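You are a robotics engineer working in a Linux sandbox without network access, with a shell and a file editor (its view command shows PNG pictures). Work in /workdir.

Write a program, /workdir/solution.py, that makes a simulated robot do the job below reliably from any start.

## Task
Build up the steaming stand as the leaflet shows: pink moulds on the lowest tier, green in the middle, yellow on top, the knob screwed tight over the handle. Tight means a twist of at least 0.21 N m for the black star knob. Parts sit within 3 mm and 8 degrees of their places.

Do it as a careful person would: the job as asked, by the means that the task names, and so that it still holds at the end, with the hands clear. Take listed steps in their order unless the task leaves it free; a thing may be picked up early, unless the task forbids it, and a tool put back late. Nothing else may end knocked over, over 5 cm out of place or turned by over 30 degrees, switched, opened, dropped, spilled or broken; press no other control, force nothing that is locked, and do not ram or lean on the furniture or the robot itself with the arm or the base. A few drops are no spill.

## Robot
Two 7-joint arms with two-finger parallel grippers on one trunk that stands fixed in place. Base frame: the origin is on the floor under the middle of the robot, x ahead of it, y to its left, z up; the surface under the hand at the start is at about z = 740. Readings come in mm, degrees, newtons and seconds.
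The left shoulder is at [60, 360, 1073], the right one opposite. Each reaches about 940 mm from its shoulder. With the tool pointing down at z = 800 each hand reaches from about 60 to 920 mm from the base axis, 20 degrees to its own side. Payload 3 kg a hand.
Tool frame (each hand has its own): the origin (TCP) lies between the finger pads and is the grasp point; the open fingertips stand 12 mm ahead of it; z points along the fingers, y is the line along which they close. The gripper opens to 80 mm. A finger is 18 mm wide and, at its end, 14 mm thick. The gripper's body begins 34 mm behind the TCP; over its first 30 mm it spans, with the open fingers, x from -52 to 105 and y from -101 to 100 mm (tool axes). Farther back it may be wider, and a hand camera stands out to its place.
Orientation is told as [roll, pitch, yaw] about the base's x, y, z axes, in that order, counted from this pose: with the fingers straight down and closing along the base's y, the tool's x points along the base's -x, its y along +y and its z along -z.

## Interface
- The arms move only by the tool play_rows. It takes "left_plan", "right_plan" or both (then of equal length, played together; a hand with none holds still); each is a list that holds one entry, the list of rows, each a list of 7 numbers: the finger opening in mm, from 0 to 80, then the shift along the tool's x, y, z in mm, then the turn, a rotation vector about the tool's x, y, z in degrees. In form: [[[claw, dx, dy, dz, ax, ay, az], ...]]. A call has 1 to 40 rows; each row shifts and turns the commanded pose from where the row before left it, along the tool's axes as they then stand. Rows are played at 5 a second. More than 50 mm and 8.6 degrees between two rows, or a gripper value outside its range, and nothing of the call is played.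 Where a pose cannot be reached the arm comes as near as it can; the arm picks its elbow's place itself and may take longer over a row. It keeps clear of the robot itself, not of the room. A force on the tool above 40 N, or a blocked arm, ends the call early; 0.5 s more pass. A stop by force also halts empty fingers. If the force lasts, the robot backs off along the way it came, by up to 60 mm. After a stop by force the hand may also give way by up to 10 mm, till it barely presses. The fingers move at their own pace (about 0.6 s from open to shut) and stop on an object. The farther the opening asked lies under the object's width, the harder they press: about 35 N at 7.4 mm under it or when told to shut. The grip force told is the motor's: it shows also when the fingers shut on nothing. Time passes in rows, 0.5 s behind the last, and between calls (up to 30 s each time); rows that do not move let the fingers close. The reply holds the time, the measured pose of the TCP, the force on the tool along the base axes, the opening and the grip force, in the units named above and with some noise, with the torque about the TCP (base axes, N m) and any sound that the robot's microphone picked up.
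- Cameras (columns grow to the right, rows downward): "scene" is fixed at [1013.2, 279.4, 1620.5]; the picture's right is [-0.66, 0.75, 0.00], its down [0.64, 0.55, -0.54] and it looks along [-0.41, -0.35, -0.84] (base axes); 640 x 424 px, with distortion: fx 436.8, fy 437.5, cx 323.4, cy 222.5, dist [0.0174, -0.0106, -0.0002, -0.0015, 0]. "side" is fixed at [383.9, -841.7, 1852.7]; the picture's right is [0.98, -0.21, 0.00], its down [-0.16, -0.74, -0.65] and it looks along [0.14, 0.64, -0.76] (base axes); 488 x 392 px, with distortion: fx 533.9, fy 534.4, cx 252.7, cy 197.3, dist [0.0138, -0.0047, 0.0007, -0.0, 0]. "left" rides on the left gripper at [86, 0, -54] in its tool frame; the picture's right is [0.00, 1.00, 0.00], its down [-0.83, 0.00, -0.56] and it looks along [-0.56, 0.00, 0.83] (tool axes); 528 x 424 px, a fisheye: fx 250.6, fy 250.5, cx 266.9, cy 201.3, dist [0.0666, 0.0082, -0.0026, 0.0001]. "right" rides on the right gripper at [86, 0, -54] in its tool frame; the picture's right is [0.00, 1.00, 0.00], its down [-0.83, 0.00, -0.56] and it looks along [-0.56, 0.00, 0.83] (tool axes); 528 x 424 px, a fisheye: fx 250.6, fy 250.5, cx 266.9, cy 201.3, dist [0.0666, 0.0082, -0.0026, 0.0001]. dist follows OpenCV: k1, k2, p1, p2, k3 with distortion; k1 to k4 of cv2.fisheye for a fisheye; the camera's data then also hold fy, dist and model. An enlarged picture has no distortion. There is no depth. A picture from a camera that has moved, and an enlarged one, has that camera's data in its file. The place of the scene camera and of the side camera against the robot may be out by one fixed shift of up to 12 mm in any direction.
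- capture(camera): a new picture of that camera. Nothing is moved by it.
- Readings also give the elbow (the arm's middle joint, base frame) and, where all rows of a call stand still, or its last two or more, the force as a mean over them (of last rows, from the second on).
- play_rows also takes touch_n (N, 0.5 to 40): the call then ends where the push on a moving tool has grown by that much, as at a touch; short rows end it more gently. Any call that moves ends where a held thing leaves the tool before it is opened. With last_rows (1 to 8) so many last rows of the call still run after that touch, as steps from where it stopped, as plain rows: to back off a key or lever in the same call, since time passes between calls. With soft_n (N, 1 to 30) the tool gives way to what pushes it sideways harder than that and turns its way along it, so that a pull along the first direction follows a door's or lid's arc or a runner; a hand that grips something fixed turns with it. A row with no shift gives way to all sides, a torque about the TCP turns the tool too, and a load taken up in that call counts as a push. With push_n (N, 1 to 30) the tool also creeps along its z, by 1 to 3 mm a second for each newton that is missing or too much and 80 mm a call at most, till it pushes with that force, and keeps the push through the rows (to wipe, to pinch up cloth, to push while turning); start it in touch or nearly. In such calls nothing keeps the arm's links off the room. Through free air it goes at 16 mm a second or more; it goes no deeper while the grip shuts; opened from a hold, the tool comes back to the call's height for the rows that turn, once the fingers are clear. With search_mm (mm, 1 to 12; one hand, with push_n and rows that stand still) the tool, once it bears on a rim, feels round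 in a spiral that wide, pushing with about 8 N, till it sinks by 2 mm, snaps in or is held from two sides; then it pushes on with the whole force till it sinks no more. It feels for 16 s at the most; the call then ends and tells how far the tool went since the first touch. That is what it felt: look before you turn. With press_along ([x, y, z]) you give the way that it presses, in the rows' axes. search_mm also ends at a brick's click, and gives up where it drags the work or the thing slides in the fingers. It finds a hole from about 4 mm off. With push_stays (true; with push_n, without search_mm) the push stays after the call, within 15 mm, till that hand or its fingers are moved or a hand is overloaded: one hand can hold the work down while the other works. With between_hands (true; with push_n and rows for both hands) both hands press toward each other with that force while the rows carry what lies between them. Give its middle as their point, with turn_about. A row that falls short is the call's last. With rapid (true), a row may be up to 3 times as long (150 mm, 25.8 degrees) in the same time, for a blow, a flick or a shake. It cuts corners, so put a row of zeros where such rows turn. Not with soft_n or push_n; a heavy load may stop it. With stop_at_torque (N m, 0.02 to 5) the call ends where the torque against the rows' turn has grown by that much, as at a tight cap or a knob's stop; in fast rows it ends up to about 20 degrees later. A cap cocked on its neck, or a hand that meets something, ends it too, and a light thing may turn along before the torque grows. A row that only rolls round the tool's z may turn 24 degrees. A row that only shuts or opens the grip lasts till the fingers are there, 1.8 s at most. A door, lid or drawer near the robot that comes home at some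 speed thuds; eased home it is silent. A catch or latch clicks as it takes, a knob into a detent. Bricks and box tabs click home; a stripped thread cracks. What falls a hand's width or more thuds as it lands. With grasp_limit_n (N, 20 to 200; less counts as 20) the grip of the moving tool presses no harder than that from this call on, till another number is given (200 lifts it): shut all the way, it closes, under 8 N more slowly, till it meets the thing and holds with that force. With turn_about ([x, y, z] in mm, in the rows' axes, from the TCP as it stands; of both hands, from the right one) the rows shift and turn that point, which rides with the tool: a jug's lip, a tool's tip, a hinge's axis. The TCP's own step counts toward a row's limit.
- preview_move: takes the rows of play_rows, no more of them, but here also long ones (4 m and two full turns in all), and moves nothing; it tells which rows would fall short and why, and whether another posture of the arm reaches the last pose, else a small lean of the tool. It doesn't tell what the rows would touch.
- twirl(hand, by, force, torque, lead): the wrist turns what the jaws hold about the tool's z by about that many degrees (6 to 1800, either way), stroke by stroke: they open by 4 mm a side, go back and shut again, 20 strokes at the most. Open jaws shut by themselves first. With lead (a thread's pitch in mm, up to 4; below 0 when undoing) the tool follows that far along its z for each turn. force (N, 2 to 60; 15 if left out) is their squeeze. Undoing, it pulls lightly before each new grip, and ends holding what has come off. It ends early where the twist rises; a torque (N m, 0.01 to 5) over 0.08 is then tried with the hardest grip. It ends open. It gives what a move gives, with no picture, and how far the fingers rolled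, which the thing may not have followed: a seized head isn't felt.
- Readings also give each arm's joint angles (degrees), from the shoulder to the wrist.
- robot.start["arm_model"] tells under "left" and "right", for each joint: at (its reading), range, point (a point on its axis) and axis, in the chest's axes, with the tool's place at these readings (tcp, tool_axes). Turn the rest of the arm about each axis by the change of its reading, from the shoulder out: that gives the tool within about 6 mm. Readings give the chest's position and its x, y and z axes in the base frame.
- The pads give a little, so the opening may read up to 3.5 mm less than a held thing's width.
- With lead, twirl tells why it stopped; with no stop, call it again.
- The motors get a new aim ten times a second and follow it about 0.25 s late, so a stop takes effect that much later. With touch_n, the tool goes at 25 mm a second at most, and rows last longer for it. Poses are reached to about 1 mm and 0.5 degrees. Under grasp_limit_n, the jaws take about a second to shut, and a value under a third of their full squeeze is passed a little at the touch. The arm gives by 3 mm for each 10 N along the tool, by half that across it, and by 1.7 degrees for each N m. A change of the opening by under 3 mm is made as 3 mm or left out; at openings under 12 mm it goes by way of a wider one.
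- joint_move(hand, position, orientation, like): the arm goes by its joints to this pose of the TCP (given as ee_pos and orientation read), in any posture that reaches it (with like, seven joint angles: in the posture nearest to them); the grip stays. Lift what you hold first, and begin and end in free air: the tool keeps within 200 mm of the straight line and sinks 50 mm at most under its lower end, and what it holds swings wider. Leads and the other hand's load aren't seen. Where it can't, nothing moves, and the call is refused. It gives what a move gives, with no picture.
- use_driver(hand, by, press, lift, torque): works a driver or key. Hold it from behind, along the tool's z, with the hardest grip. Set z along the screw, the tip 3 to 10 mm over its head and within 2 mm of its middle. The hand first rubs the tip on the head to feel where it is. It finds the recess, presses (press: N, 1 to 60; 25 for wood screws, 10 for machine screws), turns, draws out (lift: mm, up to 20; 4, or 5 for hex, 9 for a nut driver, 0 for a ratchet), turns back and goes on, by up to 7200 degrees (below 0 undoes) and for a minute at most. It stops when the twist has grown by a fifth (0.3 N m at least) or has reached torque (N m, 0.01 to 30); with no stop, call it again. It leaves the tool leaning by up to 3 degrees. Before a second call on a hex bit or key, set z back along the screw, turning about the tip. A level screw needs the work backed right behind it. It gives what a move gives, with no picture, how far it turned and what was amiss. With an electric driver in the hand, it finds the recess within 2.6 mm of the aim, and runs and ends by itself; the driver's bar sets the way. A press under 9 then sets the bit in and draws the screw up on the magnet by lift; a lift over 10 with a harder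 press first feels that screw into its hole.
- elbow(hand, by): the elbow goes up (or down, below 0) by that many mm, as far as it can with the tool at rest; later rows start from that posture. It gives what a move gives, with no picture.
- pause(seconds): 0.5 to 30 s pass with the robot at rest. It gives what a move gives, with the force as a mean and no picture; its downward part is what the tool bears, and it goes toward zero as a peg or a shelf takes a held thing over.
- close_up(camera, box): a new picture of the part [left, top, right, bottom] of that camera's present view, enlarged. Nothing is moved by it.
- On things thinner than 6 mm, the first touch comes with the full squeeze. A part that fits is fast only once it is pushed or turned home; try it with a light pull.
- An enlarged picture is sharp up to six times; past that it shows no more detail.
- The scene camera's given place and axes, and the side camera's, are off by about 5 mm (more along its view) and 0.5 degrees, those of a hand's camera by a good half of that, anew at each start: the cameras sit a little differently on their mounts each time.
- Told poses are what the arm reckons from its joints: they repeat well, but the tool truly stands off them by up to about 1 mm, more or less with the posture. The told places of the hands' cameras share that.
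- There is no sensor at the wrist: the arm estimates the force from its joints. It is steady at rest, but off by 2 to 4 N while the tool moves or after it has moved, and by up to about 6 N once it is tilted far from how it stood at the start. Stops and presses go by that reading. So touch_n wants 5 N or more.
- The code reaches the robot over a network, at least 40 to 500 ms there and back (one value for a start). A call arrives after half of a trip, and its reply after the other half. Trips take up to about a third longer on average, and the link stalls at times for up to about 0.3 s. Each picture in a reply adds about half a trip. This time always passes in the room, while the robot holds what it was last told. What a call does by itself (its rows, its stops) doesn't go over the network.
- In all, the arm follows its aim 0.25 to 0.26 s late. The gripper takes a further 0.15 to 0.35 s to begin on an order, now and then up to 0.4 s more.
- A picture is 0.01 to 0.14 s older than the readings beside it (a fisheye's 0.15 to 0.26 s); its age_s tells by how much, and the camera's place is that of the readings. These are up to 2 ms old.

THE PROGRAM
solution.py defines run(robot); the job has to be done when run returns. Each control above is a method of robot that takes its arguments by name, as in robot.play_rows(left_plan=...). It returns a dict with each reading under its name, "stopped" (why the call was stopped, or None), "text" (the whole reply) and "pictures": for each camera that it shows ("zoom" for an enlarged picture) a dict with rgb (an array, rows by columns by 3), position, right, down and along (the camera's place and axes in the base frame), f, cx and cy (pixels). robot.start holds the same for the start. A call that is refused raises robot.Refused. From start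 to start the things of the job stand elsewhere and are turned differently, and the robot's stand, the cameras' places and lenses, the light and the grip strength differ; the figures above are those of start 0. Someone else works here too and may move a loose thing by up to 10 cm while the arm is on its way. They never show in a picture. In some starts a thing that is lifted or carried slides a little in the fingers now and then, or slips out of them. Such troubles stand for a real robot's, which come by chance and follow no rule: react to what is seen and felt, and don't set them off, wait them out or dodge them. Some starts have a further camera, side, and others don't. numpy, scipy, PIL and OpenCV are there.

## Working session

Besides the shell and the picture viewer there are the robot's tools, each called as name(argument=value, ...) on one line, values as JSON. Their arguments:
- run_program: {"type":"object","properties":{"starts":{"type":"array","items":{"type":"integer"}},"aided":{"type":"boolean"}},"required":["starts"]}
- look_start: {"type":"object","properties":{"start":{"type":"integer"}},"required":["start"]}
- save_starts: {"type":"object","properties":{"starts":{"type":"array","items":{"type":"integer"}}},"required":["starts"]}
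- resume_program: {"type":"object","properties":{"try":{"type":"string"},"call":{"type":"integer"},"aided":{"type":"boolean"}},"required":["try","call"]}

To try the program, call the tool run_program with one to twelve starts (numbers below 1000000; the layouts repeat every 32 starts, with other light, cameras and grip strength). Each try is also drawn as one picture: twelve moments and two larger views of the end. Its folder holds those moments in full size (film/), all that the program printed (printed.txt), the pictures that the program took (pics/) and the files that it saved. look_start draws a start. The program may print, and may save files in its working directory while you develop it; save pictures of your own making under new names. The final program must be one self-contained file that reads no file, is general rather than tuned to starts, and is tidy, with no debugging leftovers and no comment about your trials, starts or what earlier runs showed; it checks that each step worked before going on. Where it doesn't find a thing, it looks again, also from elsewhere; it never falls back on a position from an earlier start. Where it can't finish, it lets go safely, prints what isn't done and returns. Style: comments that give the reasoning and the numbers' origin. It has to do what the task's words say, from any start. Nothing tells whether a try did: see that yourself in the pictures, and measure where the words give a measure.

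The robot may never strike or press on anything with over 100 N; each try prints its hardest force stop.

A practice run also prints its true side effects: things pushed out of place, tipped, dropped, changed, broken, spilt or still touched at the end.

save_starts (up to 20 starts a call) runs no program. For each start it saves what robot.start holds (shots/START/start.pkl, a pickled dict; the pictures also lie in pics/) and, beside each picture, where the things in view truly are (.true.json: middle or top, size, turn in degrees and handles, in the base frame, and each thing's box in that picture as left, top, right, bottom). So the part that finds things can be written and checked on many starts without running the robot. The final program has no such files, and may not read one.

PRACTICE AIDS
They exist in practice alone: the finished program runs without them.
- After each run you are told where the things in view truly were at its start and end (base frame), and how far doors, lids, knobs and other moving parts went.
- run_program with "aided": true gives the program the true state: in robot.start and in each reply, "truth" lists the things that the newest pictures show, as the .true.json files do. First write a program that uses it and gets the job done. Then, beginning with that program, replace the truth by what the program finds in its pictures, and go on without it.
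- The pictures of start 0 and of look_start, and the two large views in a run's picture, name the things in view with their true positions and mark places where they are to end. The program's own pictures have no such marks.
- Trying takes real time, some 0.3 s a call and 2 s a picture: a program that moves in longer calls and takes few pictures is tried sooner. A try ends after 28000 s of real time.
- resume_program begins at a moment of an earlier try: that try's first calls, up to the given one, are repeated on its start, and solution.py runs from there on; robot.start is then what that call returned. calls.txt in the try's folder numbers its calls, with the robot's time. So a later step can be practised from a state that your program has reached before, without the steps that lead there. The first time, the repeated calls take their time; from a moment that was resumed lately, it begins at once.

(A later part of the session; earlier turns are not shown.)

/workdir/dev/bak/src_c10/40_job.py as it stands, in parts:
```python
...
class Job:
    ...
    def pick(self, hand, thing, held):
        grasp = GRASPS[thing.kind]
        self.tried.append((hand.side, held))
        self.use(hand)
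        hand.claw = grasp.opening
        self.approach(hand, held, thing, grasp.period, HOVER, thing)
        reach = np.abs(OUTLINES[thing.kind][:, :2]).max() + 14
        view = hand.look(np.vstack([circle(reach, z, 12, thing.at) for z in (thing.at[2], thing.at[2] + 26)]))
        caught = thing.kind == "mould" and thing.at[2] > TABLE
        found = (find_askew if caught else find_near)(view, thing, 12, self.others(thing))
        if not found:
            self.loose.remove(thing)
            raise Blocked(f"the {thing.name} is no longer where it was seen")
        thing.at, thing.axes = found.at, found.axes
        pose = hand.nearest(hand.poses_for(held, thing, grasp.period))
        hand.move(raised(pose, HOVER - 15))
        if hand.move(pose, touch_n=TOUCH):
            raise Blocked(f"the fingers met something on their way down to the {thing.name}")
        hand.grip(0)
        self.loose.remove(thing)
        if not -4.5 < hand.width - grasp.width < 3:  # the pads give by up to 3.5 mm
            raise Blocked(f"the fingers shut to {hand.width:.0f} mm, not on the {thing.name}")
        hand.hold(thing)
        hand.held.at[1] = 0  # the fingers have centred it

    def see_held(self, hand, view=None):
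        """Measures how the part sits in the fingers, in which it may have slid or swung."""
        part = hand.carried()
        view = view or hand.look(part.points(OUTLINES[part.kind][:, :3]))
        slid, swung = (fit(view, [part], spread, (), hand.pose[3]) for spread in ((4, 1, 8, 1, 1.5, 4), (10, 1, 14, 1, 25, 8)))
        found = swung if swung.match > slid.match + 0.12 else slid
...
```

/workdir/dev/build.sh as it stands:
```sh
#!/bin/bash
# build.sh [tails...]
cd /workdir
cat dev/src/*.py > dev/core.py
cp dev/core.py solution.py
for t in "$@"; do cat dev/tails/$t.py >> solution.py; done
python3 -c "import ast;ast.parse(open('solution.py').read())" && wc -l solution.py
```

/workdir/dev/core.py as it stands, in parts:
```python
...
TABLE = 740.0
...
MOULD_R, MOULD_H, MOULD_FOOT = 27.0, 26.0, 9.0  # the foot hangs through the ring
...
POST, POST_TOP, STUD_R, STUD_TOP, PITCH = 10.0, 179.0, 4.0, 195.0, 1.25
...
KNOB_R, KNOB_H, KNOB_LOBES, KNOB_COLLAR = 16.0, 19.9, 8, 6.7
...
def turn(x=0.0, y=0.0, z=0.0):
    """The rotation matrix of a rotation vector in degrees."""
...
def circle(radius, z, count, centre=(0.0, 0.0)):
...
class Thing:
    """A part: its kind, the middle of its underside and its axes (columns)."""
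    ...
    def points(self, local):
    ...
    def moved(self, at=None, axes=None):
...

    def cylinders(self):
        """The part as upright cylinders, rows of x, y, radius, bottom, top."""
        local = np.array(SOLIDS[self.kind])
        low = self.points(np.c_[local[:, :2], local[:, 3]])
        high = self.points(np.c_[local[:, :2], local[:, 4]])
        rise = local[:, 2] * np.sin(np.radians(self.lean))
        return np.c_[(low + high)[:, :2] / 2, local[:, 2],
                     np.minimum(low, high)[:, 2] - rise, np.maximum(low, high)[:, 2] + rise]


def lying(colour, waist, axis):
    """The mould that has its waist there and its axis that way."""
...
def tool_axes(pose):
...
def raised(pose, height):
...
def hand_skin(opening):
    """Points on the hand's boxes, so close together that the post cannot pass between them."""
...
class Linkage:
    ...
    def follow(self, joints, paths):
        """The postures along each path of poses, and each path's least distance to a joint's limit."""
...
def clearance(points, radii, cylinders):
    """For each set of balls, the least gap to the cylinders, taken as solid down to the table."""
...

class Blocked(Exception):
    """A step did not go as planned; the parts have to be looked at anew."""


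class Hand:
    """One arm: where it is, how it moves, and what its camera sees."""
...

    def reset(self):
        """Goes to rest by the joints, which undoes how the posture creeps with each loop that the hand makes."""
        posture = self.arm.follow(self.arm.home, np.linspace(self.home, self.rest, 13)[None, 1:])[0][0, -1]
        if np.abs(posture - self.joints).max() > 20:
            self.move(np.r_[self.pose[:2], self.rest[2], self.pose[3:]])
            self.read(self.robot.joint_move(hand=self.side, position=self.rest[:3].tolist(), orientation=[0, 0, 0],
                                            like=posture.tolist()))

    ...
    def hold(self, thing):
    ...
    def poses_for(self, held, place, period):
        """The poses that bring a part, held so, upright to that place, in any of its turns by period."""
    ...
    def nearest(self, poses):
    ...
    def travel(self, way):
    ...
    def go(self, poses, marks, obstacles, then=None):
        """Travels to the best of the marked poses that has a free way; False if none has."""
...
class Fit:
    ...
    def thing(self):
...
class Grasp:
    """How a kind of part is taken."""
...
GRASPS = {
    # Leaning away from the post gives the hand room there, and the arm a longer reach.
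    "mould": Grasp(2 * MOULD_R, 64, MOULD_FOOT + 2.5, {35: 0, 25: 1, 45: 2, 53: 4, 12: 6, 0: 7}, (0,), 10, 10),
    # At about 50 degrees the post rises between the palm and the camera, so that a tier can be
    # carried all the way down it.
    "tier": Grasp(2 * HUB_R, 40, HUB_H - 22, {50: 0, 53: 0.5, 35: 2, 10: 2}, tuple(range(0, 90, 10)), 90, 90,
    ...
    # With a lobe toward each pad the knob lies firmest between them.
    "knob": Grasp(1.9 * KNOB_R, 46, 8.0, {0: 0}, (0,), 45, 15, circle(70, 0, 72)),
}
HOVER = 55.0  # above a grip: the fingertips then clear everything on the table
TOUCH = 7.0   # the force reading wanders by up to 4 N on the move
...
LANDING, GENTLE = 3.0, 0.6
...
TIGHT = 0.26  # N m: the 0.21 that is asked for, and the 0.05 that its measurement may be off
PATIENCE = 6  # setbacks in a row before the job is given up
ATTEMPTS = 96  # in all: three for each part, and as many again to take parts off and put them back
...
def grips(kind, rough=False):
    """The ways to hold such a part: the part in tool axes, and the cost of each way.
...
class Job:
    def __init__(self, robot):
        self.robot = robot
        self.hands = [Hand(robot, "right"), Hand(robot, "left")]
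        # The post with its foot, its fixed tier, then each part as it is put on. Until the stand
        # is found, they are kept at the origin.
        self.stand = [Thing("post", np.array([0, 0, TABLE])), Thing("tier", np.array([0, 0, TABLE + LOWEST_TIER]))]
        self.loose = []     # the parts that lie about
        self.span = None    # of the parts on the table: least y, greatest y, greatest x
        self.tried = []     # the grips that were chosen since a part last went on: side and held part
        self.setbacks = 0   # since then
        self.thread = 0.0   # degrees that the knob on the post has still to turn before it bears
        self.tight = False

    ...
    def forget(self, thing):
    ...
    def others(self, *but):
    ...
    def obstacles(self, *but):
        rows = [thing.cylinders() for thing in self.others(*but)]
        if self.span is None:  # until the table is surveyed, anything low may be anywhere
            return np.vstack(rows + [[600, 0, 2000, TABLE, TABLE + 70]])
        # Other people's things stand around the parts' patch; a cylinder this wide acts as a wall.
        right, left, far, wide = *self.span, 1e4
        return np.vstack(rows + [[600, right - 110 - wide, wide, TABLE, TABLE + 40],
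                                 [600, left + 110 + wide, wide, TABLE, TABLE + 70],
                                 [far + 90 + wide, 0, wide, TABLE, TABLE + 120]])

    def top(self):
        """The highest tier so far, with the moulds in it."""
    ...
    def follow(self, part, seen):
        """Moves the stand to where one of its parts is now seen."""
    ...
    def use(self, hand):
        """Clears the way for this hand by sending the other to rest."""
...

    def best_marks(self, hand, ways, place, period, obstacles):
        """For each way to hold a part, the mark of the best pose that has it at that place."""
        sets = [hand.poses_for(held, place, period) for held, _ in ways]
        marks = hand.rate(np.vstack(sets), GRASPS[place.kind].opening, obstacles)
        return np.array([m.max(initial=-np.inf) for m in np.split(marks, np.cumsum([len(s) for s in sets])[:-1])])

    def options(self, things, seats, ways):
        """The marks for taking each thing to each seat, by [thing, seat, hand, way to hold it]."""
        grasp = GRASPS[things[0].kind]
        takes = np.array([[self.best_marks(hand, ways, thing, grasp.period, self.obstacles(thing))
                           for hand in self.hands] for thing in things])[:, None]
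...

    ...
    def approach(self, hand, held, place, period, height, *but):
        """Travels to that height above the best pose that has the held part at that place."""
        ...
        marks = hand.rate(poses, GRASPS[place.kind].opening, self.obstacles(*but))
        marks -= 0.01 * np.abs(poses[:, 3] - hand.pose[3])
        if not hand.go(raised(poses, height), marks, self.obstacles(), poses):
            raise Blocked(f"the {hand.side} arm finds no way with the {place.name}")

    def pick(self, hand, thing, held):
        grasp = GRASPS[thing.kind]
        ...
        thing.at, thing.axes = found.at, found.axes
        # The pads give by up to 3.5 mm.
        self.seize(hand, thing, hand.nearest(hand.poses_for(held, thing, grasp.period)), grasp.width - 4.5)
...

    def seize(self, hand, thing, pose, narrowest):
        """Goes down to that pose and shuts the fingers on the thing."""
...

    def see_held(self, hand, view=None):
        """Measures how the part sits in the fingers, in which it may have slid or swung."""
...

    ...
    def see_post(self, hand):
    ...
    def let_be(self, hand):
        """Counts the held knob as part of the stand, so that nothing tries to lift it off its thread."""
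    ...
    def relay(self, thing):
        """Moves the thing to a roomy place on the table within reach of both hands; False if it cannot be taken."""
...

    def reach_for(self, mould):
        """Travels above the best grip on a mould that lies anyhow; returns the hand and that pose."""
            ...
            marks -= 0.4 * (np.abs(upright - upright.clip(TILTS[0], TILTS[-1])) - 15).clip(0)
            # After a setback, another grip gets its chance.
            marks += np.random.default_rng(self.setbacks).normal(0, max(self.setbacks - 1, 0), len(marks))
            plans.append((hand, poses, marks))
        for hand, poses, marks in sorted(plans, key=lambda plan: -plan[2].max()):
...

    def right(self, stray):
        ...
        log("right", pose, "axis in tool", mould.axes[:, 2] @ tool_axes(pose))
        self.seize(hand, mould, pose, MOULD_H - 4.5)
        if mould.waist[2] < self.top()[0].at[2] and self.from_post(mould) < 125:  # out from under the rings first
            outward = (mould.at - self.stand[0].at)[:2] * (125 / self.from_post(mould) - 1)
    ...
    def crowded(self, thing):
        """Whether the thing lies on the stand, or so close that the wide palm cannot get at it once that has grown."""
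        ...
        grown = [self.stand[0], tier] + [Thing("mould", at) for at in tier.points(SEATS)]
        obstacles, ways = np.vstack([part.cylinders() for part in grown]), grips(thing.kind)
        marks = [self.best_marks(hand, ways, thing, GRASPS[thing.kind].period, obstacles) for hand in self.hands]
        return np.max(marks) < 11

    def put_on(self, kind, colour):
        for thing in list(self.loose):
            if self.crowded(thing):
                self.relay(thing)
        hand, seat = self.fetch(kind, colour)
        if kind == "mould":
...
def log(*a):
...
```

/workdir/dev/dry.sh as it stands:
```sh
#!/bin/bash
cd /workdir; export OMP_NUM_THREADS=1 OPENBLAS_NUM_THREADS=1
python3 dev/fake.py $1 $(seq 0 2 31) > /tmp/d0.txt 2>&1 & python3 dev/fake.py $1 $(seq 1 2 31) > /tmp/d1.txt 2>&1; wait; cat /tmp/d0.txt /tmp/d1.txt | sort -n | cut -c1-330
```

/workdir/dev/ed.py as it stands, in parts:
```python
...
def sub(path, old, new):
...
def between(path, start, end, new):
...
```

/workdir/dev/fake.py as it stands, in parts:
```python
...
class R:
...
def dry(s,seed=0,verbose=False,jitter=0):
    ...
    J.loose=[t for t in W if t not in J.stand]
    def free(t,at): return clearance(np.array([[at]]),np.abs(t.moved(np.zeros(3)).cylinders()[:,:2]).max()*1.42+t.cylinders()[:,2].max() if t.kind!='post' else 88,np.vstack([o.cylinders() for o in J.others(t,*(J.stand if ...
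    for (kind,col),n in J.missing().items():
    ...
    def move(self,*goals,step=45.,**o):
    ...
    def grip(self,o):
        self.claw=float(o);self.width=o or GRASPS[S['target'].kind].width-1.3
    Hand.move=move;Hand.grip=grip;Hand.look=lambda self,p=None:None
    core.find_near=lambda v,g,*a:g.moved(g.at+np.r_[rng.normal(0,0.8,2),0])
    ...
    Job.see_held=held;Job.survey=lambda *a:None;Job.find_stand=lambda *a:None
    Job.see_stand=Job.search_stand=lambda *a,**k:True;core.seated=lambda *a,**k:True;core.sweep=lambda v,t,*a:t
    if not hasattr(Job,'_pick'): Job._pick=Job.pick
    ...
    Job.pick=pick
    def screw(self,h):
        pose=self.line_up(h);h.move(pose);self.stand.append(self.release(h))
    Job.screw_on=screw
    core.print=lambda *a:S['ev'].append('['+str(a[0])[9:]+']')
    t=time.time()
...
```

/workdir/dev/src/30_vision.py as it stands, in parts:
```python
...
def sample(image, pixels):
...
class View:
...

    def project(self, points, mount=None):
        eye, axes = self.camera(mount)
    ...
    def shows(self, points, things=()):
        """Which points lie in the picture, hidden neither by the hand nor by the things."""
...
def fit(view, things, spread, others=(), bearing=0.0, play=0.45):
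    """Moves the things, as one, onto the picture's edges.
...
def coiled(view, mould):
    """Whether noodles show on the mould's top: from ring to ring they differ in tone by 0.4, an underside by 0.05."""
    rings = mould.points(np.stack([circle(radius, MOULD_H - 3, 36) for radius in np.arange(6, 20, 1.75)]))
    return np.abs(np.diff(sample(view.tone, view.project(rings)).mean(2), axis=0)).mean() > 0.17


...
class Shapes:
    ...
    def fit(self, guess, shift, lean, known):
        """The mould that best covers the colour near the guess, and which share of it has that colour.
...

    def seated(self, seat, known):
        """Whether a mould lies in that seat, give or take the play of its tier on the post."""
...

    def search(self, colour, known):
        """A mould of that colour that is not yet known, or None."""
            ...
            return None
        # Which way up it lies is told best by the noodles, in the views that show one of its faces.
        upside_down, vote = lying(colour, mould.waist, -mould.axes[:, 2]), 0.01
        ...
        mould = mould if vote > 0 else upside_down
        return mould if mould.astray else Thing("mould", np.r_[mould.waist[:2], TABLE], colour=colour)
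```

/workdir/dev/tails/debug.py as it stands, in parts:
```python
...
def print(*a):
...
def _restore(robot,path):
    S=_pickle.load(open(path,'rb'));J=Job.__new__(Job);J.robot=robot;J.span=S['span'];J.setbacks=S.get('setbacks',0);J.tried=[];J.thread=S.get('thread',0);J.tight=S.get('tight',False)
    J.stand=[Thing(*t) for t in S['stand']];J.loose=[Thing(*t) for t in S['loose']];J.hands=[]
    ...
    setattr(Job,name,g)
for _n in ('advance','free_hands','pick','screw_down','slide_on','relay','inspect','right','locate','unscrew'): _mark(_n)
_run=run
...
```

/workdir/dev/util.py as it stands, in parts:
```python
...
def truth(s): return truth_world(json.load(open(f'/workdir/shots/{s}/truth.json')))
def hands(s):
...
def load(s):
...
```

```bash
cd /workdir/dev; python3 - <<'EOF'
from ed import *
sub(V,'''    """Whether noodles show on the mould's top: from ring to ring they differ in tone by 0.4, an underside by 0.05."""
    rings = mould.points(np.stack([circle(radius, MOULD_H - 3, 36) for radius in np.arange(6, 20, 1.75)]))
    return np.abs(np.diff(sample(view.tone, view.project(rings)).mean(2), axis=0)).mean() > 0.17
''','''    """Whether noodles show on the mould's top. Face on, their coils differ in tone by 0.4, an underside by 0.1."""
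    rings = mould.points(np.stack([circle(radius, MOULD_H - 3, 36) for radius in np.arange(6, 20, 1.75)]))
    contrast = np.abs(np.diff(sample(view.tone, view.project(rings)).mean(2), axis=0)).mean()
    return contrast > 0.19 * view.facing(mould)
''')
sub(V,'''    def project(self, points, mount=None):''','''    def facing(self, mould):
        """How squarely the mould's top faces the camera, from 1 down to -1 when its underside does."""
        return (self.eye - mould.waist) @ mould.axes[:, 2] / np.linalg.norm(self.eye - mould.waist)

    def project(self, points, mount=None):''')
between(V,'''    def seated(self, seat, known):''','''    def search(self, colour, known):''','''    def upturned(self, mould, known):
        """Whether the mould lies the other way up. The noodles tell, in the views that show one of its faces."""
        vote = 0
        for view in self.views:
            sight = view.facing(mould)
            face = mould if sight > 0 else mould.flipped()
            if abs(sight) > 0.3 and view.shows(face.points(circle(18, MOULD_H + 3, 8)), known).mean() > 0.8:
                vote += sight if coiled(view, face) else -sight
                log("   face", sight, coiled(view, face))
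        return vote < 0

    def seated(self, seat, known):
        """Whether a mould lies in that seat, give or take the play of its tier on the post."""
        mould, share = self.fit(seat, 4, 10, known)
        off = mould.waist - seat.waist
        log("shape", seat.colour, seat.at, "share", share, "lean", mould.lean, "off", off)
        # Caught on its ring, a mould lies 4 mm too high and leans by 11 degrees, or more; on its head, 2 mm too high.
        caught = off[2] > (2.5 if mould.lean > 7.5 else 5) or (off[2] > 1.5 and self.upturned(mould, known))
        return share > 0.6 and np.linalg.norm(off) < 15 and not caught

''')
between(V,'''        # Which way up it lies is told best''','''        return mould if mould.astray''','''        mould = mould.flipped() if self.upturned(mould, known) else mould
''')
sub(P,'''    def cylinders(self):''','''    def flipped(self):
        return lying(self.colour, self.waist, -self.axes[:, 2])

    def cylinders(self):''')
sub(J,'[600, left + 110 + wide,','[600, left + 85 + wide,')
sub(J,'''        marks -= 0.01 * np.abs(poses[:, 3] - hand.pose[3])
        if not hand.go(raised(poses, height)''','''        marks = self.varied(marks - 0.01 * np.abs(poses[:, 3] - hand.pose[3]))
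        if not hand.go(raised(poses, height)''')
sub(J,'''            # After a setback, another grip gets its chance.
            marks += np.random.default_rng(self.setbacks).normal(0, max(self.setbacks - 1, 0), len(marks))
            plans.append((hand, poses, marks))''','''            plans.append((hand, poses, self.varied(marks)))''')
sub(J,'''    def best_marks(self''','''    def varied(self, marks):
        """With each setback, poses that are marked a little worse get more of a chance."""
        return marks + np.random.default_rng(self.setbacks).normal(0, 0.7 * self.setbacks, len(marks))

    def best_marks(self''')
EOF
cat ed.py; ./build.sh debug; sed -n '/def search(self, colour/,$p' src/30_vision.py
```

```text
M='/workdir/dev/src/20_motion.py';V='/workdir/dev/src/30_vision.py';J='/workdir/dev/src/40_job.py';P='/workdir/dev/src/10_parts.py'
def sub(path, old, new):
    s=open(path).read()
    assert s.count(old)==1, (path, old[:70], s.count(old))
    open(path,'w').write(s.replace(old,new))
def between(path, start, end, new):
    s=open(path).read()
    assert s.count(start)==1, (start, s.count(start))
    a=s.index(start);b=s.index(end,a+1)
    open(path,'w').write(s[:a]+new+s[b:])
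1966 solution.py
    def search(self, colour, known):
        """A mould of that colour that is not yet known, or None."""
        spots = np.vstack([level_grid(self.middle[:2] - self.reach, self.middle[:2] + self.reach, z, 10).reshape(-1, 3)
                           for z in np.arange(TABLE + 14, self.middle[2] + 55, 10)])
        counts = 0
        for eye, rays, _, votes in self.evidence(colour, known, self.middle, 2 * self.reach):
            off = np.float32(spots - eye)
            counts += np.sqrt(((off ** 2).sum(1, keepdims=True) - (off @ rays[votes > 0][::5].T) ** 2 < 18 ** 2).sum(1))
        mould, share = self.fit(lying(colour, spots[counts.argmax()], (0, 0, 1)), 7, 70, known)
        log("search", colour, "share", share, "waist", mould.waist, "axis", mould.axes[:, 2], "lean", mould.lean)
        if share < 0.75:
            return None
        mould = mould.flipped() if self.upturned(mould, known) else mould
        return mould if mould.astray else Thing("mould", np.r_[mould.waist[:2], TABLE], colour=colour)
```

```bash
cd /workdir/dev; python3 - <<'EOF'
from ed import *
F='/workdir/dev/fake.py'
sub(F,"core.seated=lambda *a,**k:True;","core.seems_seated=lambda *a,**k:True;Job.inspect=lambda s:True;Hand.reset=reset;")
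between(F,"    def screw(self,h):","    core.print=","""    def screw(self,h):
        self.let_be(h);h.grip(46);h.move(raised(h.pose,40));self.tight=True
    Job.screw_down=screw
""")
sub(F,"    Hand.move=move;","""    def reset(self):
        self.joints=self.arm.follow(self.arm.home,np.linspace(self.home,self.rest,13)[None,1:])[0][0,-1];self.pose=self.rest.copy();self.axes=tool_axes(self.pose)
    Hand.move=move;""")
EOF
time timeout 560 ./dry.sh 0
```

```text
0 ok gap 1.1 (handle) slack 13 rows 899 cpu 19  17
1 ok gap 1.2 (handle) slack 4 rows 922 cpu 20 ['[the left arm finds no way to the post with the tier.]'] 18
2 ok gap 0.7 (handle) slack 12 rows 935 cpu 18  17
3 ok gap 1.3 (handle) slack 17 rows 970 cpu 17  17
4 FAIL no grip can put the handle on gap 1.8 (yellow mould) slack 14 rows 772 cpu 33 pR35 pR35 pL35 pL53 tL50 gR35 gR35 gL35 gL45 tR53 yR25 yR35 yR0 yL35 [no grip can put the handle on.] [no grip can put the handle on.] [no grip can put the handle on.] [no grip can put the handle on.] [no grip can put the handle on.] [no grip ca
5 ok gap 1.2 (handle) slack 11 rows 822 cpu 16  16
6 ok gap 1.1 (handle) slack 7 rows 845 cpu 17  16
7 ok gap 1.3 (handle) slack 7 rows 873 cpu 17  17
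8 ok gap 0.9 (handle) slack 8 rows 878 cpu 17  16
9 ok gap 1.1 (handle) slack 10 rows 866 cpu 14  16
10 ok gap 1.1 (handle) slack 16 rows 918 cpu 17  16
11 ok gap 1.0 (handle) slack 18 rows 860 cpu 17  16
12 ok gap 1.1 (handle) slack 17 rows 955 cpu 20  17
13 ok gap 1.1 (handle) slack 15 rows 904 cpu 17  16
14 ok gap 1.4 (handle) slack 18 rows 968 cpu 20  17
15 ok gap 1.0 (handle) slack 16 rows 850 cpu 17  16
16 ok gap 0.8 (handle) slack 17 rows 892 cpu 18  17
17 ok gap 1.5 (handle) slack 12 rows 1017 cpu 18  17
18 ok gap 1.0 (handle) slack 16 rows 840 cpu 16  17
19 ok gap 0.9 (handle) slack 15 rows 842 cpu 20  16
20 ok gap 1.3 (handle) slack 12 rows 942 cpu 20  17
21 ok gap 1.0 (handle) slack 17 rows 829 cpu 19  16
22 ok gap 1.0 (handle) slack 8 rows 852 cpu 18  16
23 ok gap 1.1 (handle) slack 15 rows 838 cpu 19  16
24 ok gap 1.4 (handle) slack 16 rows 886 cpu 18  16
25 ok gap 1.1 (handle) slack 11 rows 929 cpu 16  17
26 ok gap 1.2 (handle) slack 10 rows 883 cpu 20  17
27 ok gap 0.6 (handle) slack 8 rows 862 cpu 18  17
28 ok gap 1.0 (tier) slack 8 rows 827 cpu 17  17
29 ok gap 1.1 (handle) slack 13 rows 903 cpu 18  16
30 ok gap 0.9 (handle) slack 16 rows 928 cpu 17  17
31 ok gap 1.4 (handle) slack 10 rows 912 cpu 17  17
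real	5m4.321s
user	9m34.789s
sys	0m1.245s
```

```bash
cd /workdir; export OMP_NUM_THREADS=1; python3 - <<'EOF'
import sys;sys.path.insert(0,'dev')
from util import *
for s in (4,1,27):
    print(s,[(t.name,t.at[:2].astype(int).tolist(),int(t.yaw)) for t in truth(s)])
EOF
ls runs | grep -E "start(4|36|68|1|27)$"; timeout 200 python3 dev/fake.py 0 4 | cut -c1-700
```

```text
4 [('post', [706, -80], -89), ('tier', [706, -80], -89), ('pink mould', [540, 56], 0), ('pink mould', [654, -336], 0), ('pink mould', [689, 168], 0), ('pink mould', [476, -147], 0), ('tier', [832, 97], -84), ('green mould', [447, 53], 0), ('green mould', [821, -353], 0), ('green mould', [467, -249], 0), ('green mould', [648, 54], 0), ('tier', [892, -195], -86), ('yellow mould', [592, 144], 0), ('yellow mould', [623, -208], 0), ('yellow mould', [747, -215], 0), ('yellow mould', [495, -38], 0), ('handle', [851, -52], -6)]
1 [('post', [666, -139], -91), ('tier', [666, -139], -91), ('pink mould', [471, -121], 0), ('pink mould', [855, -400], 0), ('pink mould', [723, 124], 0), ('pink mould', [372, -253], 0), ('tier', [851, 0], -89), ('green mould', [649, 101], 0), ('green mould', [615, -411], 0), ('green mould', [708, -276], 0), ('green mould', [731, 15], 0), ('tier', [851, -260], -89), ('yellow mould', [544, -5], 0), ('yellow mould', [557, -285], 0), ('yellow mould', [748, -414], 0), ('yellow mould', [632, -5], 0), ('handle', [449, 4], -73)]
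27 [('post', [734, -42], -84), ('tier', [734, -42], -84), ('pink mould', [828, 214], 0), ('pink mould', [629, -302], 0), ('pink mould', [754, 214], 0), ('pink mould', [461, -162], 0), ('tier', [908, 98], -89), ('green mould', [660, 202], 0), ('green mould', [703, -179], 0), ('green mould', [782, -226], 0), ('green mould', [741, 98], 0), ('tier', [907, -226], -1), ('yellow mould', [543, 119], 0), ('yellow mould', [603, -183], 0), ('yellow mould', [715, -309], 0), ('yellow mould', [668, 126], 0), ('handle', [521, -17], 38)]
003_start4
004_start4
005_start4
006_start4
007_start4
010_start1
011_start4
012_start1
013_start1
014_start1
015_start1
016_start1
017_start1
018_start1
019_start1
020_start1
021_start1
022_start1
023_start1
024_start1
025_start27
032_start27
035_start1
040_start1
4 FAIL no grip can put the handle on gap 1.8 (yellow mould) slack 14 rows 772 cpu 38 pR35 pR35 pL35 pL53 tL50 gR35 gR35 gL35 gL45 tR53 yR25 yR35 yR0 yL35 [no grip can put the handle on.] [no grip can put the handle on.] [no grip can put the handle on.] [no grip can put the handle on.] [no grip can put the handle on.] [no grip can put the handle on.] [no grip can put the handle on.] 21
```

```bash
cd /workdir; export OMP_NUM_THREADS=1; cat > dev/t_crowd.py <<'EOF'
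import sys;sys.path.insert(0,'dev')
from util import *
class R:
    class Refused(Exception): pass
def mk(s):
    r=R();r.start=pickle.load(open(f'/workdir/shots/{s}/start.pkl','rb'))
    J=Job(r);W=truth(s)
    J.stand=[t for t in W if t.kind=='post']+[t for t in W if t.kind=='tier' and t.at[2]>745]
    J.loose=[t for t in W if t not in J.stand]
    rows=np.vstack([t.at for t in J.others()]);J.span=rows[:,1].min(),rows[:,1].max(),rows[:,0].max()
    return J
if __name__=='__main__':
  J=mk(4);h=[t for t in J.loose if t.kind=='handle'][0]
  print('crowded',J.crowded(h),J.span)
  for name,obs in (('all',J.obstacles(h)),('stand only',np.vstack([t.cylinders() for t in J.stand])),('none',np.array([[0,0,1,0,1.]]))):
    ways=grips('handle',True)
    for hand in J.hands:
        m=J.best_marks(hand,ways,h,180,obs)
        print(name,hand.side,[(int(np.degrees(np.arctan2(w.axes[0,2],-w.axes[2,2]))),int(np.degrees(np.arctan2(w.axes[1,0],np.hypot(w.axes[0,0],w.axes[2,0])))),round(x,1)) for (w,c),x in zip(ways,m) if np.isfinite(x)])
EOF
python3 dev/t_crowd.py | cut -c1-900
```

```text
crowded True (np.float64(-353.0), np.float64(168.0), np.float64(892.0))
all right []
all left []
stand only right []
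stand only left []
none right [(20, 29, np.float64(15.6)), (35, 0, np.float64(19.8)), (35, 12, np.float64(20.9)), (35, -12, np.float64(17.7)), (35, 29, np.float64(20.0)), (35, 45, np.float64(18.8)), (48, 0, np.float64(18.2)), (48, 0, np.float64(18.1)), (48, 12, np.float64(14.0)), (48, 12, np.float64(13.7)), (48, -12, np.float64(16.9)), (48, -12, np.float64(18.0)), (25, 0, np.float64(16.4)), (25, 12, np.float64(17.9)), (25, 29, np.float64(18.6)), (25, 45, np.float64(18.0)), (45, 0, np.float64(20.8)), (45, 0, np.float64(21.1)), (45, 12, np.float64(17.6)), (45, 12, np.float64(17.2)), (45, -12, np.float64(19.3)), (45, -12, np.float64(20.4))]
none left []
```

```bash
cd /workdir; export OMP_NUM_THREADS=1; cat > /tmp/t.py <<'EOF'
import sys;sys.path.insert(0,'dev')
from t_crowd import *
J=mk(4);h=[t for t in J.loose if t.kind=='handle'][0]
obs=J.obstacles(h);st=np.vstack([t.cylinders() for t in J.stand])
for hand in J.hands:
  out=[]
  for along in (-45,-30,0,30,45):
    for tilt in (0,12,20,25,35,45,53):
      for tw in range(-60,61,15):
        axes=tool_axes(np.array([0,0,0,0,tilt]));height=2.5+9*(abs(axes[2,0])+abs(axes[2,2]))
        held=Thing('handle',(0,0,3)+axes.T@(0,0,-height),axes.T@turn(z=tw))
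        P=hand.poses_for(held,h.moved(h.points([along,0,0])),180)
        paths=np.linspace(hand.home,P,13,axis=1)[:,1:];post,slack=hand.arm.follow(hand.arm.home,paths)
        for p,q,s in zip(P,post[:,-1],slack):
            if s>0:
                balls,r=hand.arm.balls(q[None]);g=[clearance(balls[:,k:k+1],r[k],obs)[0] for k in range(len(r))]
                pts=p[None,None,:3]+hand_skin(56)@tool_axes(p[None]).transpose(0,2,1)
                gh=clearance(pts,0,obs)[0];gs=clearance(pts,0,st)[0]
                out.append((min(min(g),gh,(s-8)+3),along,tilt,tw,int(p[3]),round(s),round(min(g),1),int(np.argmin(g)),round(gh,1),round(gs,1)))
  print(hand.side)
  for a in (-45,-30,0,30,45):
    for o in sorted([o for o in out if o[1]==a])[::-1][:5]: print('  ',*[round(float(x),1) for x in o])
EOF
python3 /tmp/t.py
```

```text
right
   -8.5 -45.0 35.0 45.0 309.0 6.0 4.8 3.0 -8.5 -8.5
   -9.4 -45.0 45.0 45.0 309.0 4.0 26.3 3.0 -9.4 -9.4
   -10.3 -45.0 45.0 30.0 324.0 25.0 1.1 3.0 -10.3 -10.3
   -10.9 -45.0 20.0 -45.0 399.0 27.0 -10.9 2.0 -1.3 -1.3
   -12.6 -45.0 25.0 -60.0 414.0 9.0 1.3 4.0 -12.6 -12.6
   -5.6 -30.0 35.0 -60.0 414.0 7.0 13.2 5.0 -5.6 -5.6
   -7.8 -30.0 25.0 -45.0 399.0 24.0 -7.8 2.0 2.1 2.1
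   -11.5 -30.0 25.0 -60.0 414.0 6.0 -11.5 5.0 -2.6 -2.6
   -11.7 -30.0 35.0 -45.0 399.0 16.0 -11.7 1.0 -1.4 -1.4
   -13.2 -30.0 45.0 30.0 324.0 19.0 -8.0 3.0 -13.2 -13.2
   -3.7 0.0 35.0 -45.0 399.0 17.0 -3.7 5.0 6.2 6.2
   -20.7 0.0 45.0 0.0 354.0 22.0 -20.7 2.0 -5.1 -5.1
   -22.5 0.0 35.0 -30.0 384.0 20.0 -22.5 2.0 7.0 7.0
   -23.3 0.0 53.0 0.0 354.0 21.0 -23.3 3.0 -12.7 -12.7
   -28.2 0.0 35.0 0.0 354.0 20.0 -28.2 3.0 4.4 4.4
   -23.8 30.0 53.0 0.0 354.0 8.0 -23.8 2.0 4.4 4.4
   -26.1 30.0 45.0 0.0 354.0 7.0 -26.1 4.0 11.3 11.3
left
   -3.5 -45.0 20.0 30.0 -35.0 7.0 25.0 1.0 -3.5 -3.5
   -3.7 -45.0 25.0 30.0 -36.0 15.0 26.2 1.0 -3.7 -3.7
   -6.0 -45.0 25.0 15.0 -21.0 15.0 6.5 1.0 -6.0 -6.0
   -6.0 -45.0 20.0 15.0 -21.0 7.0 9.3 1.0 -6.0 -6.0
   -6.0 -45.0 35.0 15.0 -21.0 22.0 9.8 1.0 -6.0 -6.0
   -2.8 -30.0 35.0 45.0 -51.0 11.0 53.5 3.0 -2.8 -2.8
   -3.5 -30.0 25.0 15.0 -21.0 3.0 12.3 2.0 -3.5 -3.5
   -5.6 -30.0 35.0 60.0 294.0 4.0 12.3 5.0 -5.6 -5.6
   -5.7 -30.0 35.0 15.0 -21.0 15.0 11.5 1.0 -5.7 -5.7
   -6.1 -30.0 35.0 30.0 -36.0 16.0 38.0 1.0 -6.1 -6.1
```

```bash
cd /workdir/dev; python3 - <<'EOF'
from ed import *
sub(J,'''    "knob": Grasp(1.9 * KNOB_R, 46, 8.0, {0: 0}, (0,), 45, 15, circle(70, 0, 72)),
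''','''    "knob": Grasp(1.9 * KNOB_R, 46, 8.0, {0: 0}, (0,), 45, 15, circle(70, 0, 72)),
    "post": Grasp(POST, 46, POST_TOP - 11, {0: 0}, (0,), 90, 90),
''')
sub(J,'''PATIENCE = 6 ''','''ASIDE = 42.0  # how far the stand may be set aside; 5 cm would count as out of place
PATIENCE = 6 ''')
sub(J,'''        self.tried = []     #''','''        self.aside = 0.0    # the shift by which the stand has been set aside
        self.tried = []     #''')
sub(J,'''    def options(self, things''','''    def best_hand(self, thing, ways, obstacles):
        """The hand that can best take the thing in one of those ways, and its mark."""
        marks = [self.best_marks(hand, ways, thing, GRASPS[thing.kind].period, obstacles).max() for hand in self.hands]
        return self.hands[np.argmax(marks)], max(marks)

    def options(self, things''')
sub(J,'''        obstacles, ways = np.vstack([part.cylinders() for part in grown]), grips(thing.kind)
        marks = [self.best_marks(hand, ways, thing, GRASPS[thing.kind].period, obstacles) for hand in self.hands]
        return np.max(marks) < 11
''','''        return self.best_hand(thing, grips(thing.kind), np.vstack([part.cylinders() for part in grown]))[1] < 11
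''')
sub(J,'''            if self.crowded(thing):
                self.relay(thing)
''','''            if self.crowded(thing) and not self.relay(thing) and self.make_way(thing):
                self.relay(thing)
''')
sub(J,'''    def reach_for(self, mould):''','''    def make_way(self, thing):
        """Sets the stand aside if it is the stand that keeps the arms from the thing, and if that helps."""
        ways, stand = grips(thing.kind, rough=True), np.vstack([part.cylinders() for part in self.stand])
        if self.stand[-1].kind == "handle" or np.isfinite(self.best_hand(thing, ways, stand)[1]):
            return False
        best, rest = (-np.inf, None), self.obstacles(*self.stand)
        for shift in circle(ASIDE, 0, 16) - self.aside:
            moved = stand + np.r_[shift, 0, 0]
            if clearance(np.c_[moved[:, :2], np.full(len(moved), TABLE)][None], moved[:, 2], rest)[0] > 4:
                mark = self.best_hand(thing, ways, np.vstack([moved, self.obstacles(thing, *self.stand)]))[1]
                best = max(best, (mark, shift), key=lambda each: each[0])
        if np.isfinite(best[0]):
            self.carry_stand(best[1])
        return np.isfinite(best[0])

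    def carry_stand(self, shift):
        """Lifts the stand a little by the top of its post, and sets it down that far away."""
        post, grasp, ways = self.stand[0], GRASPS["post"], grips("post")
        hand, held = self.best_hand(post, ways, self.obstacles(post))[0], ways[0][0]
        self.use(hand)
        hand.claw = grasp.opening
        self.approach(hand, held, post, grasp.period, HOVER, post)
        self.see_post(hand)
        pose = hand.nearest(hand.poses_for(held, post, grasp.period))
        self.clasp(hand, post, pose, POST - 4.5)
        goal = pose + np.r_[shift, 0, 0]
        hand.travel([raised(pose, 2 * LANDING), raised(goal, 2 * LANDING)])
        hand.move(goal, step=GENTLE)
        hand.grip(grasp.opening)
        hand.move(raised(goal, HOVER))
        self.aside += shift
        self.follow(post, post.moved(post.at + shift))
        self.see_post(hand)

    def reach_for(self, mould):''')
between(J,'''        # The pads give by up to 3.5 mm.''','''    def see_held(''','''        pose = hand.nearest(hand.poses_for(held, thing, grasp.period))
        self.clasp(hand, thing, pose, grasp.width - 4.5)  # the pads give by up to 3.5 mm
        self.forget(thing)
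        hand.hold(thing)
        hand.held.at[1] = 0  # the fingers have centred it

    def clasp(self, hand, thing, pose, narrowest):
        """Goes down to that pose and shuts the fingers on the thing."""
        hand.move(raised(pose, HOVER - 15))
        if hand.move(pose, touch_n=TOUCH):
            raise Blocked(f"the fingers met something on their way down to the {thing.name}")
        hand.grip(0)
        if not narrowest < hand.width < GRASPS[thing.kind].width + 4:
            raise Blocked(f"the fingers shut to {hand.width:.0f} mm, not on the {thing.name}")

''')
sub(J,'''        self.seize(hand, mould, pose, MOULD_H - 4.5)
''','''        self.clasp(hand, mould, pose, MOULD_H - 4.5)
        self.forget(mould)
        hand.hold(mould)
''')
F='/workdir/dev/fake.py'
sub(F,"    def screw(self,h):","""    if not hasattr(Job,'_carry'): Job._carry=Job.carry_stand
    def carry(self,sh):
        S['target']=self.stand[0];S['step']='post';S['ev'].append(f'[carry {np.round(sh[:2])}]');Job._carry(self,sh);S['target']=None
    Job.carry_stand=carry
    def screw(self,h):""")
sub('/workdir/dev/tails/debug.py',"J.tried=[];","J.tried=[];J.aside=0.0;")
sub('/workdir/dev/tails/debug.py',"'locate','unscrew')","'locate','unscrew','carry_stand')")
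EOF
./build.sh debug; cd ..; OMP_NUM_THREADS=1 timeout 200 python3 dev/fake.py 0 4 1| cut -c1-700
```

```text
2008 solution.py
4 FAIL no grip can put the handle on gap 1.8 (yellow mould) slack 14 rows 772 cpu 47 pR35 pR35 pL35 pL53 tL50 gR35 gR35 gL35 gL45 tR53 yR25 yR35 yR0 yL35 [no grip can put the handle on.] [no grip can put the handle on.] [no grip can put the handle on.] [no grip can put the handle on.] [no grip can put the handle on.] [no grip can put the handle on.] [no grip can put the handle on.] 21
1 ok gap 1.2 (handle) slack 4 rows 922 cpu 21 pL35 pR25 pR35 pL53 tR50 gR35 gR35 gR35 gL45 tL50 [the left arm finds no way to the post with the tier.] tR53 yR35 yR35 yR25 yL35 hR35 kR0 18
```

```bash
cd /workdir; export OMP_NUM_THREADS=1; cat > /tmp/t.py <<'EOF'
import sys;sys.path.insert(0,'dev')
from t_crowd import *
J=mk(4);h=[t for t in J.loose if t.kind=='handle'][0]
ways,stand=grips('handle',True),np.vstack([t.cylinders() for t in J.stand])
rest=J.obstacles(*J.stand)
for r in (42,80):
 for shift in circle(r,0,16):
    moved=stand+np.r_[shift,0,0]
    c=clearance(np.c_[moved[:, :2], np.full(len(moved), TABLE)][None], moved[:, 2], rest)[0]
    print(shift[:2],round(c),J.best_hand(h,ways,np.vstack([moved,J.obstacles(h,*J.stand)]))[1],J.best_hand(h,ways,moved)[1])
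EOF
python3 /tmp/t.py
```

```text
[42.  0.] -25 -inf -inf
[38.8  16.07] -20 -inf -inf
[29.7 29.7] -13 -inf -inf
[16.07 38.8 ] 1 11.694540885442475 11.694540885442475
[ 0. 42.] -3 12.11551748282145 12.11551748282145
[-16.07  38.8 ] -3 19.98770414358805 19.98770414358805
[-29.7  29.7] 7 -inf -inf
[-38.8   16.07] 22 -inf -inf
[-42.   0.] 30 -inf -inf
[-38.8  -16.07] 14 -inf -inf
[-29.7 -29.7] 2 -inf -inf
[-16.07 -38.8 ] -2 -inf -inf
[ -0. -42.] -5 -inf -inf
[ 16.07 -38.8 ] 0 -inf -inf
[ 29.7 -29.7] -7 -inf -inf
[ 38.8  -16.07] -22 -inf -inf
[80.  0.] -45 -inf -inf
[73.91 30.61] -57 -inf -inf
[56.57 56.57] -34 -inf -inf
[30.61 73.91] -34 -inf -inf
[ 0. 80.] -35 16.99812099192503 16.99812099192503
[-30.61  73.91] -34 20.87007191991147 20.87007191991147
[-56.57  56.57] -20 19.98770414358805 19.98770414358805
[-73.91  30.61] 8 9.219910215748584 9.219910215748584
[-80.   0.] 31 -inf -inf
[-73.91 -30.61] 1 -inf -inf
[-56.57 -56.57] -24 -inf -inf
[-30.61 -73.91] -39 -inf -inf
[ -0. -80.] -43 10.669364757008744 10.669364757008744
[ 30.61 -73.91] -35 -inf -inf
[ 56.57 -56.57] -17 -inf -inf
[ 73.91 -30.61] -32 -inf -inf
```

```bash
cd /workdir/dev; python3 - <<'EOF'
from ed import *
between(J,'''        best, rest = (-np.inf, None)''','''    def carry_stand(''','''        plans = []
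        for shift in circle(ASIDE, 0, 16) - self.aside:
            moved = stand + np.r_[shift, 0, 0]
            in_the_way = [other for other in self.loose if apart(other.cylinders(), moved) < 5]
            obstacles = np.vstack([moved, self.obstacles(thing, *in_the_way, *self.stand)])
            plans.append((self.best_hand(thing, ways, obstacles)[1] - 4 * len(in_the_way), shift, in_the_way))
        mark, shift, in_the_way = max(plans, key=lambda plan: plan[0])
        if not np.isfinite(mark) or not all(self.relay(other) for other in in_the_way):
            return False
        self.carry_stand(shift)
        return True

''')
sub(M,'''class Blocked(Exception):''','''def apart(these, those):
    """The least gap between two sets of cylinders, as seen from above."""
    return (np.linalg.norm(these[:, None, :2] - those[:, :2], axis=2) - these[:, None, 2] - those[:, 2]).min()


class Blocked(Exception):''')
sub(J,'''        for thing in list(self.loose):
            if self.crowded(thing) and not self.relay(thing) and self.make_way(thing):
''','''        for thing in list(self.loose):
            if thing in self.loose and self.crowded(thing) and not self.relay(thing) and self.make_way(thing):
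''')
EOF
./build.sh debug; cd ..; OMP_NUM_THREADS=1 timeout 200 python3 dev/fake.py 0 4 | cut -c1-700; python3 -c "
import pickle;d=pickle.load(open('dev/knobs.pkl','rb'));print(type(d),len(d));print(d if len(str(d))<2500 else str(d)[:2500])"
```

```text
2015 solution.py
4 ok gap 1.2 (handle) slack 17 rows 984 cpu 22 gR35 [carry [-16.  39.]] hR35 pR35 pR35 pL35 pL53 tL50 gR35 gR35 gL35 gL45 tR50 yL35 yR35 yR35 yR35 hR35 kL0 19
<class 'dict'> 32
{0: array([ 415.51924995, -255.28455716,  740.00000003]), 1: array([ 452.23073943, -237.89476846,  740.00000001]), 2: array([488.89155561, -74.07197653, 739.99999994]), 3: None, 4: array([ 592.96150963, -130.60315814,  739.99999995]), 5: array([ 581.59943722, -129.45309776,  739.99999995]), 6: array([ 635.1921822 , -314.38450597,  740.00000003]), 7: array([455.56404883, -55.68862427, 740.00000001]), 8: array([498.81133904, -90.59320434, 740.00000006]), 9: array([ 606.56781095, -159.15889871,  740.00000004]), 10: array([782.66892041, 311.7826374 , 739.99999992]), 11: array([441.59139077, -65.84900853, 740.00000002]), 12: array([ 480.92766751, -285.13819731,  740.00000007]), 13: array([534.83765356, -53.22814688, 739.99999996]), 14: array([445.05034517, -46.51401898, 739.99999987]), 15: array([ 427.33981213, -154.58938267,  740.00000037]), 16: array([ 465.25286482, -174.80180905,  740.00000002]), 17: array([ 568.01155331, -163.08220815,  740.00000003]), 18: array([ 528.87471011, -103.56295087,  740.00000008]), 19: None, 20: array([ 518.5817939 , -236.20542064,  739.99999992]), 21: None, 22: None, 23: array([ 546.90040837, -324.18845947,  739.99999994]), 24: array([ 696.01405627, -158.76717108,  740.00000001]), 25: array([562.65369099, -94.98951432, 740.00000013]), 26: array([ 536.86063705, -221.16104114,  740.00000008]), 27: array([872.8851218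 , -60.83449649, 739.99999984]), 28: array([592.7297042 , -29.47958818, 739.99999996]), 29: array([539.21189066,  12.30008684, 739.99999992]), 30: array([533.05343522, -41.33524816, 740.        ]), 31: array([ 625.86250063, -211.51206872,  740.00000001])}
```

```bash
cd /workdir/dev; python3 - <<'EOF'
from ed import *
F='/workdir/dev/fake.py'
sub(F,"    def free(t,at):","""    K=pickle.load(open('/workdir/dev/knobs.pkl','rb'))[s]
    if K is not None: J.loose.append(Thing('knob',np.r_[K[:2],TABLE],turn(z=rng.uniform(0,45))))
    def free(t,at):""")
EOF
cd ..; export OMP_NUM_THREADS=1; (timeout 200 python3 dev/fake.py 0 27 | cut -c1-700) & timeout 200 python3 dev/fake.py 0 10 24| cut -c1-700; wait
```

```text
27 ok gap 0.6 (handle) slack 6 rows 957 cpu 23 tL50 [carry [-30.  30.]] kR35 pL35 pR35 pL35 pL53 tL50 gL35 gR35 gR25 gR45 tR50 yL35 yR35 yR25 yR35 hL35 kL0 19
10 ok gap 1.2 (handle) slack 16 rows 913 cpu 19 pR35 pL35 pR35 pL53 tR50 gL35 gL35 gR45 gR45 tL50 yL35 yR35 yR35 yR35 hL35 kL0 16
24 ok gap 0.5 (handle slide_on/put_on/advance left [645. -30. 921.  75.  37.] [645. -30. 921.  75.  37.]) slack 16 rows 884 cpu 18 pL35 pR35 pL35 pR53 tR50 gR35 gR35 gL45 gL45 tL53 yL35 yR35 yR35 yR35 hL35 kR0 16
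```

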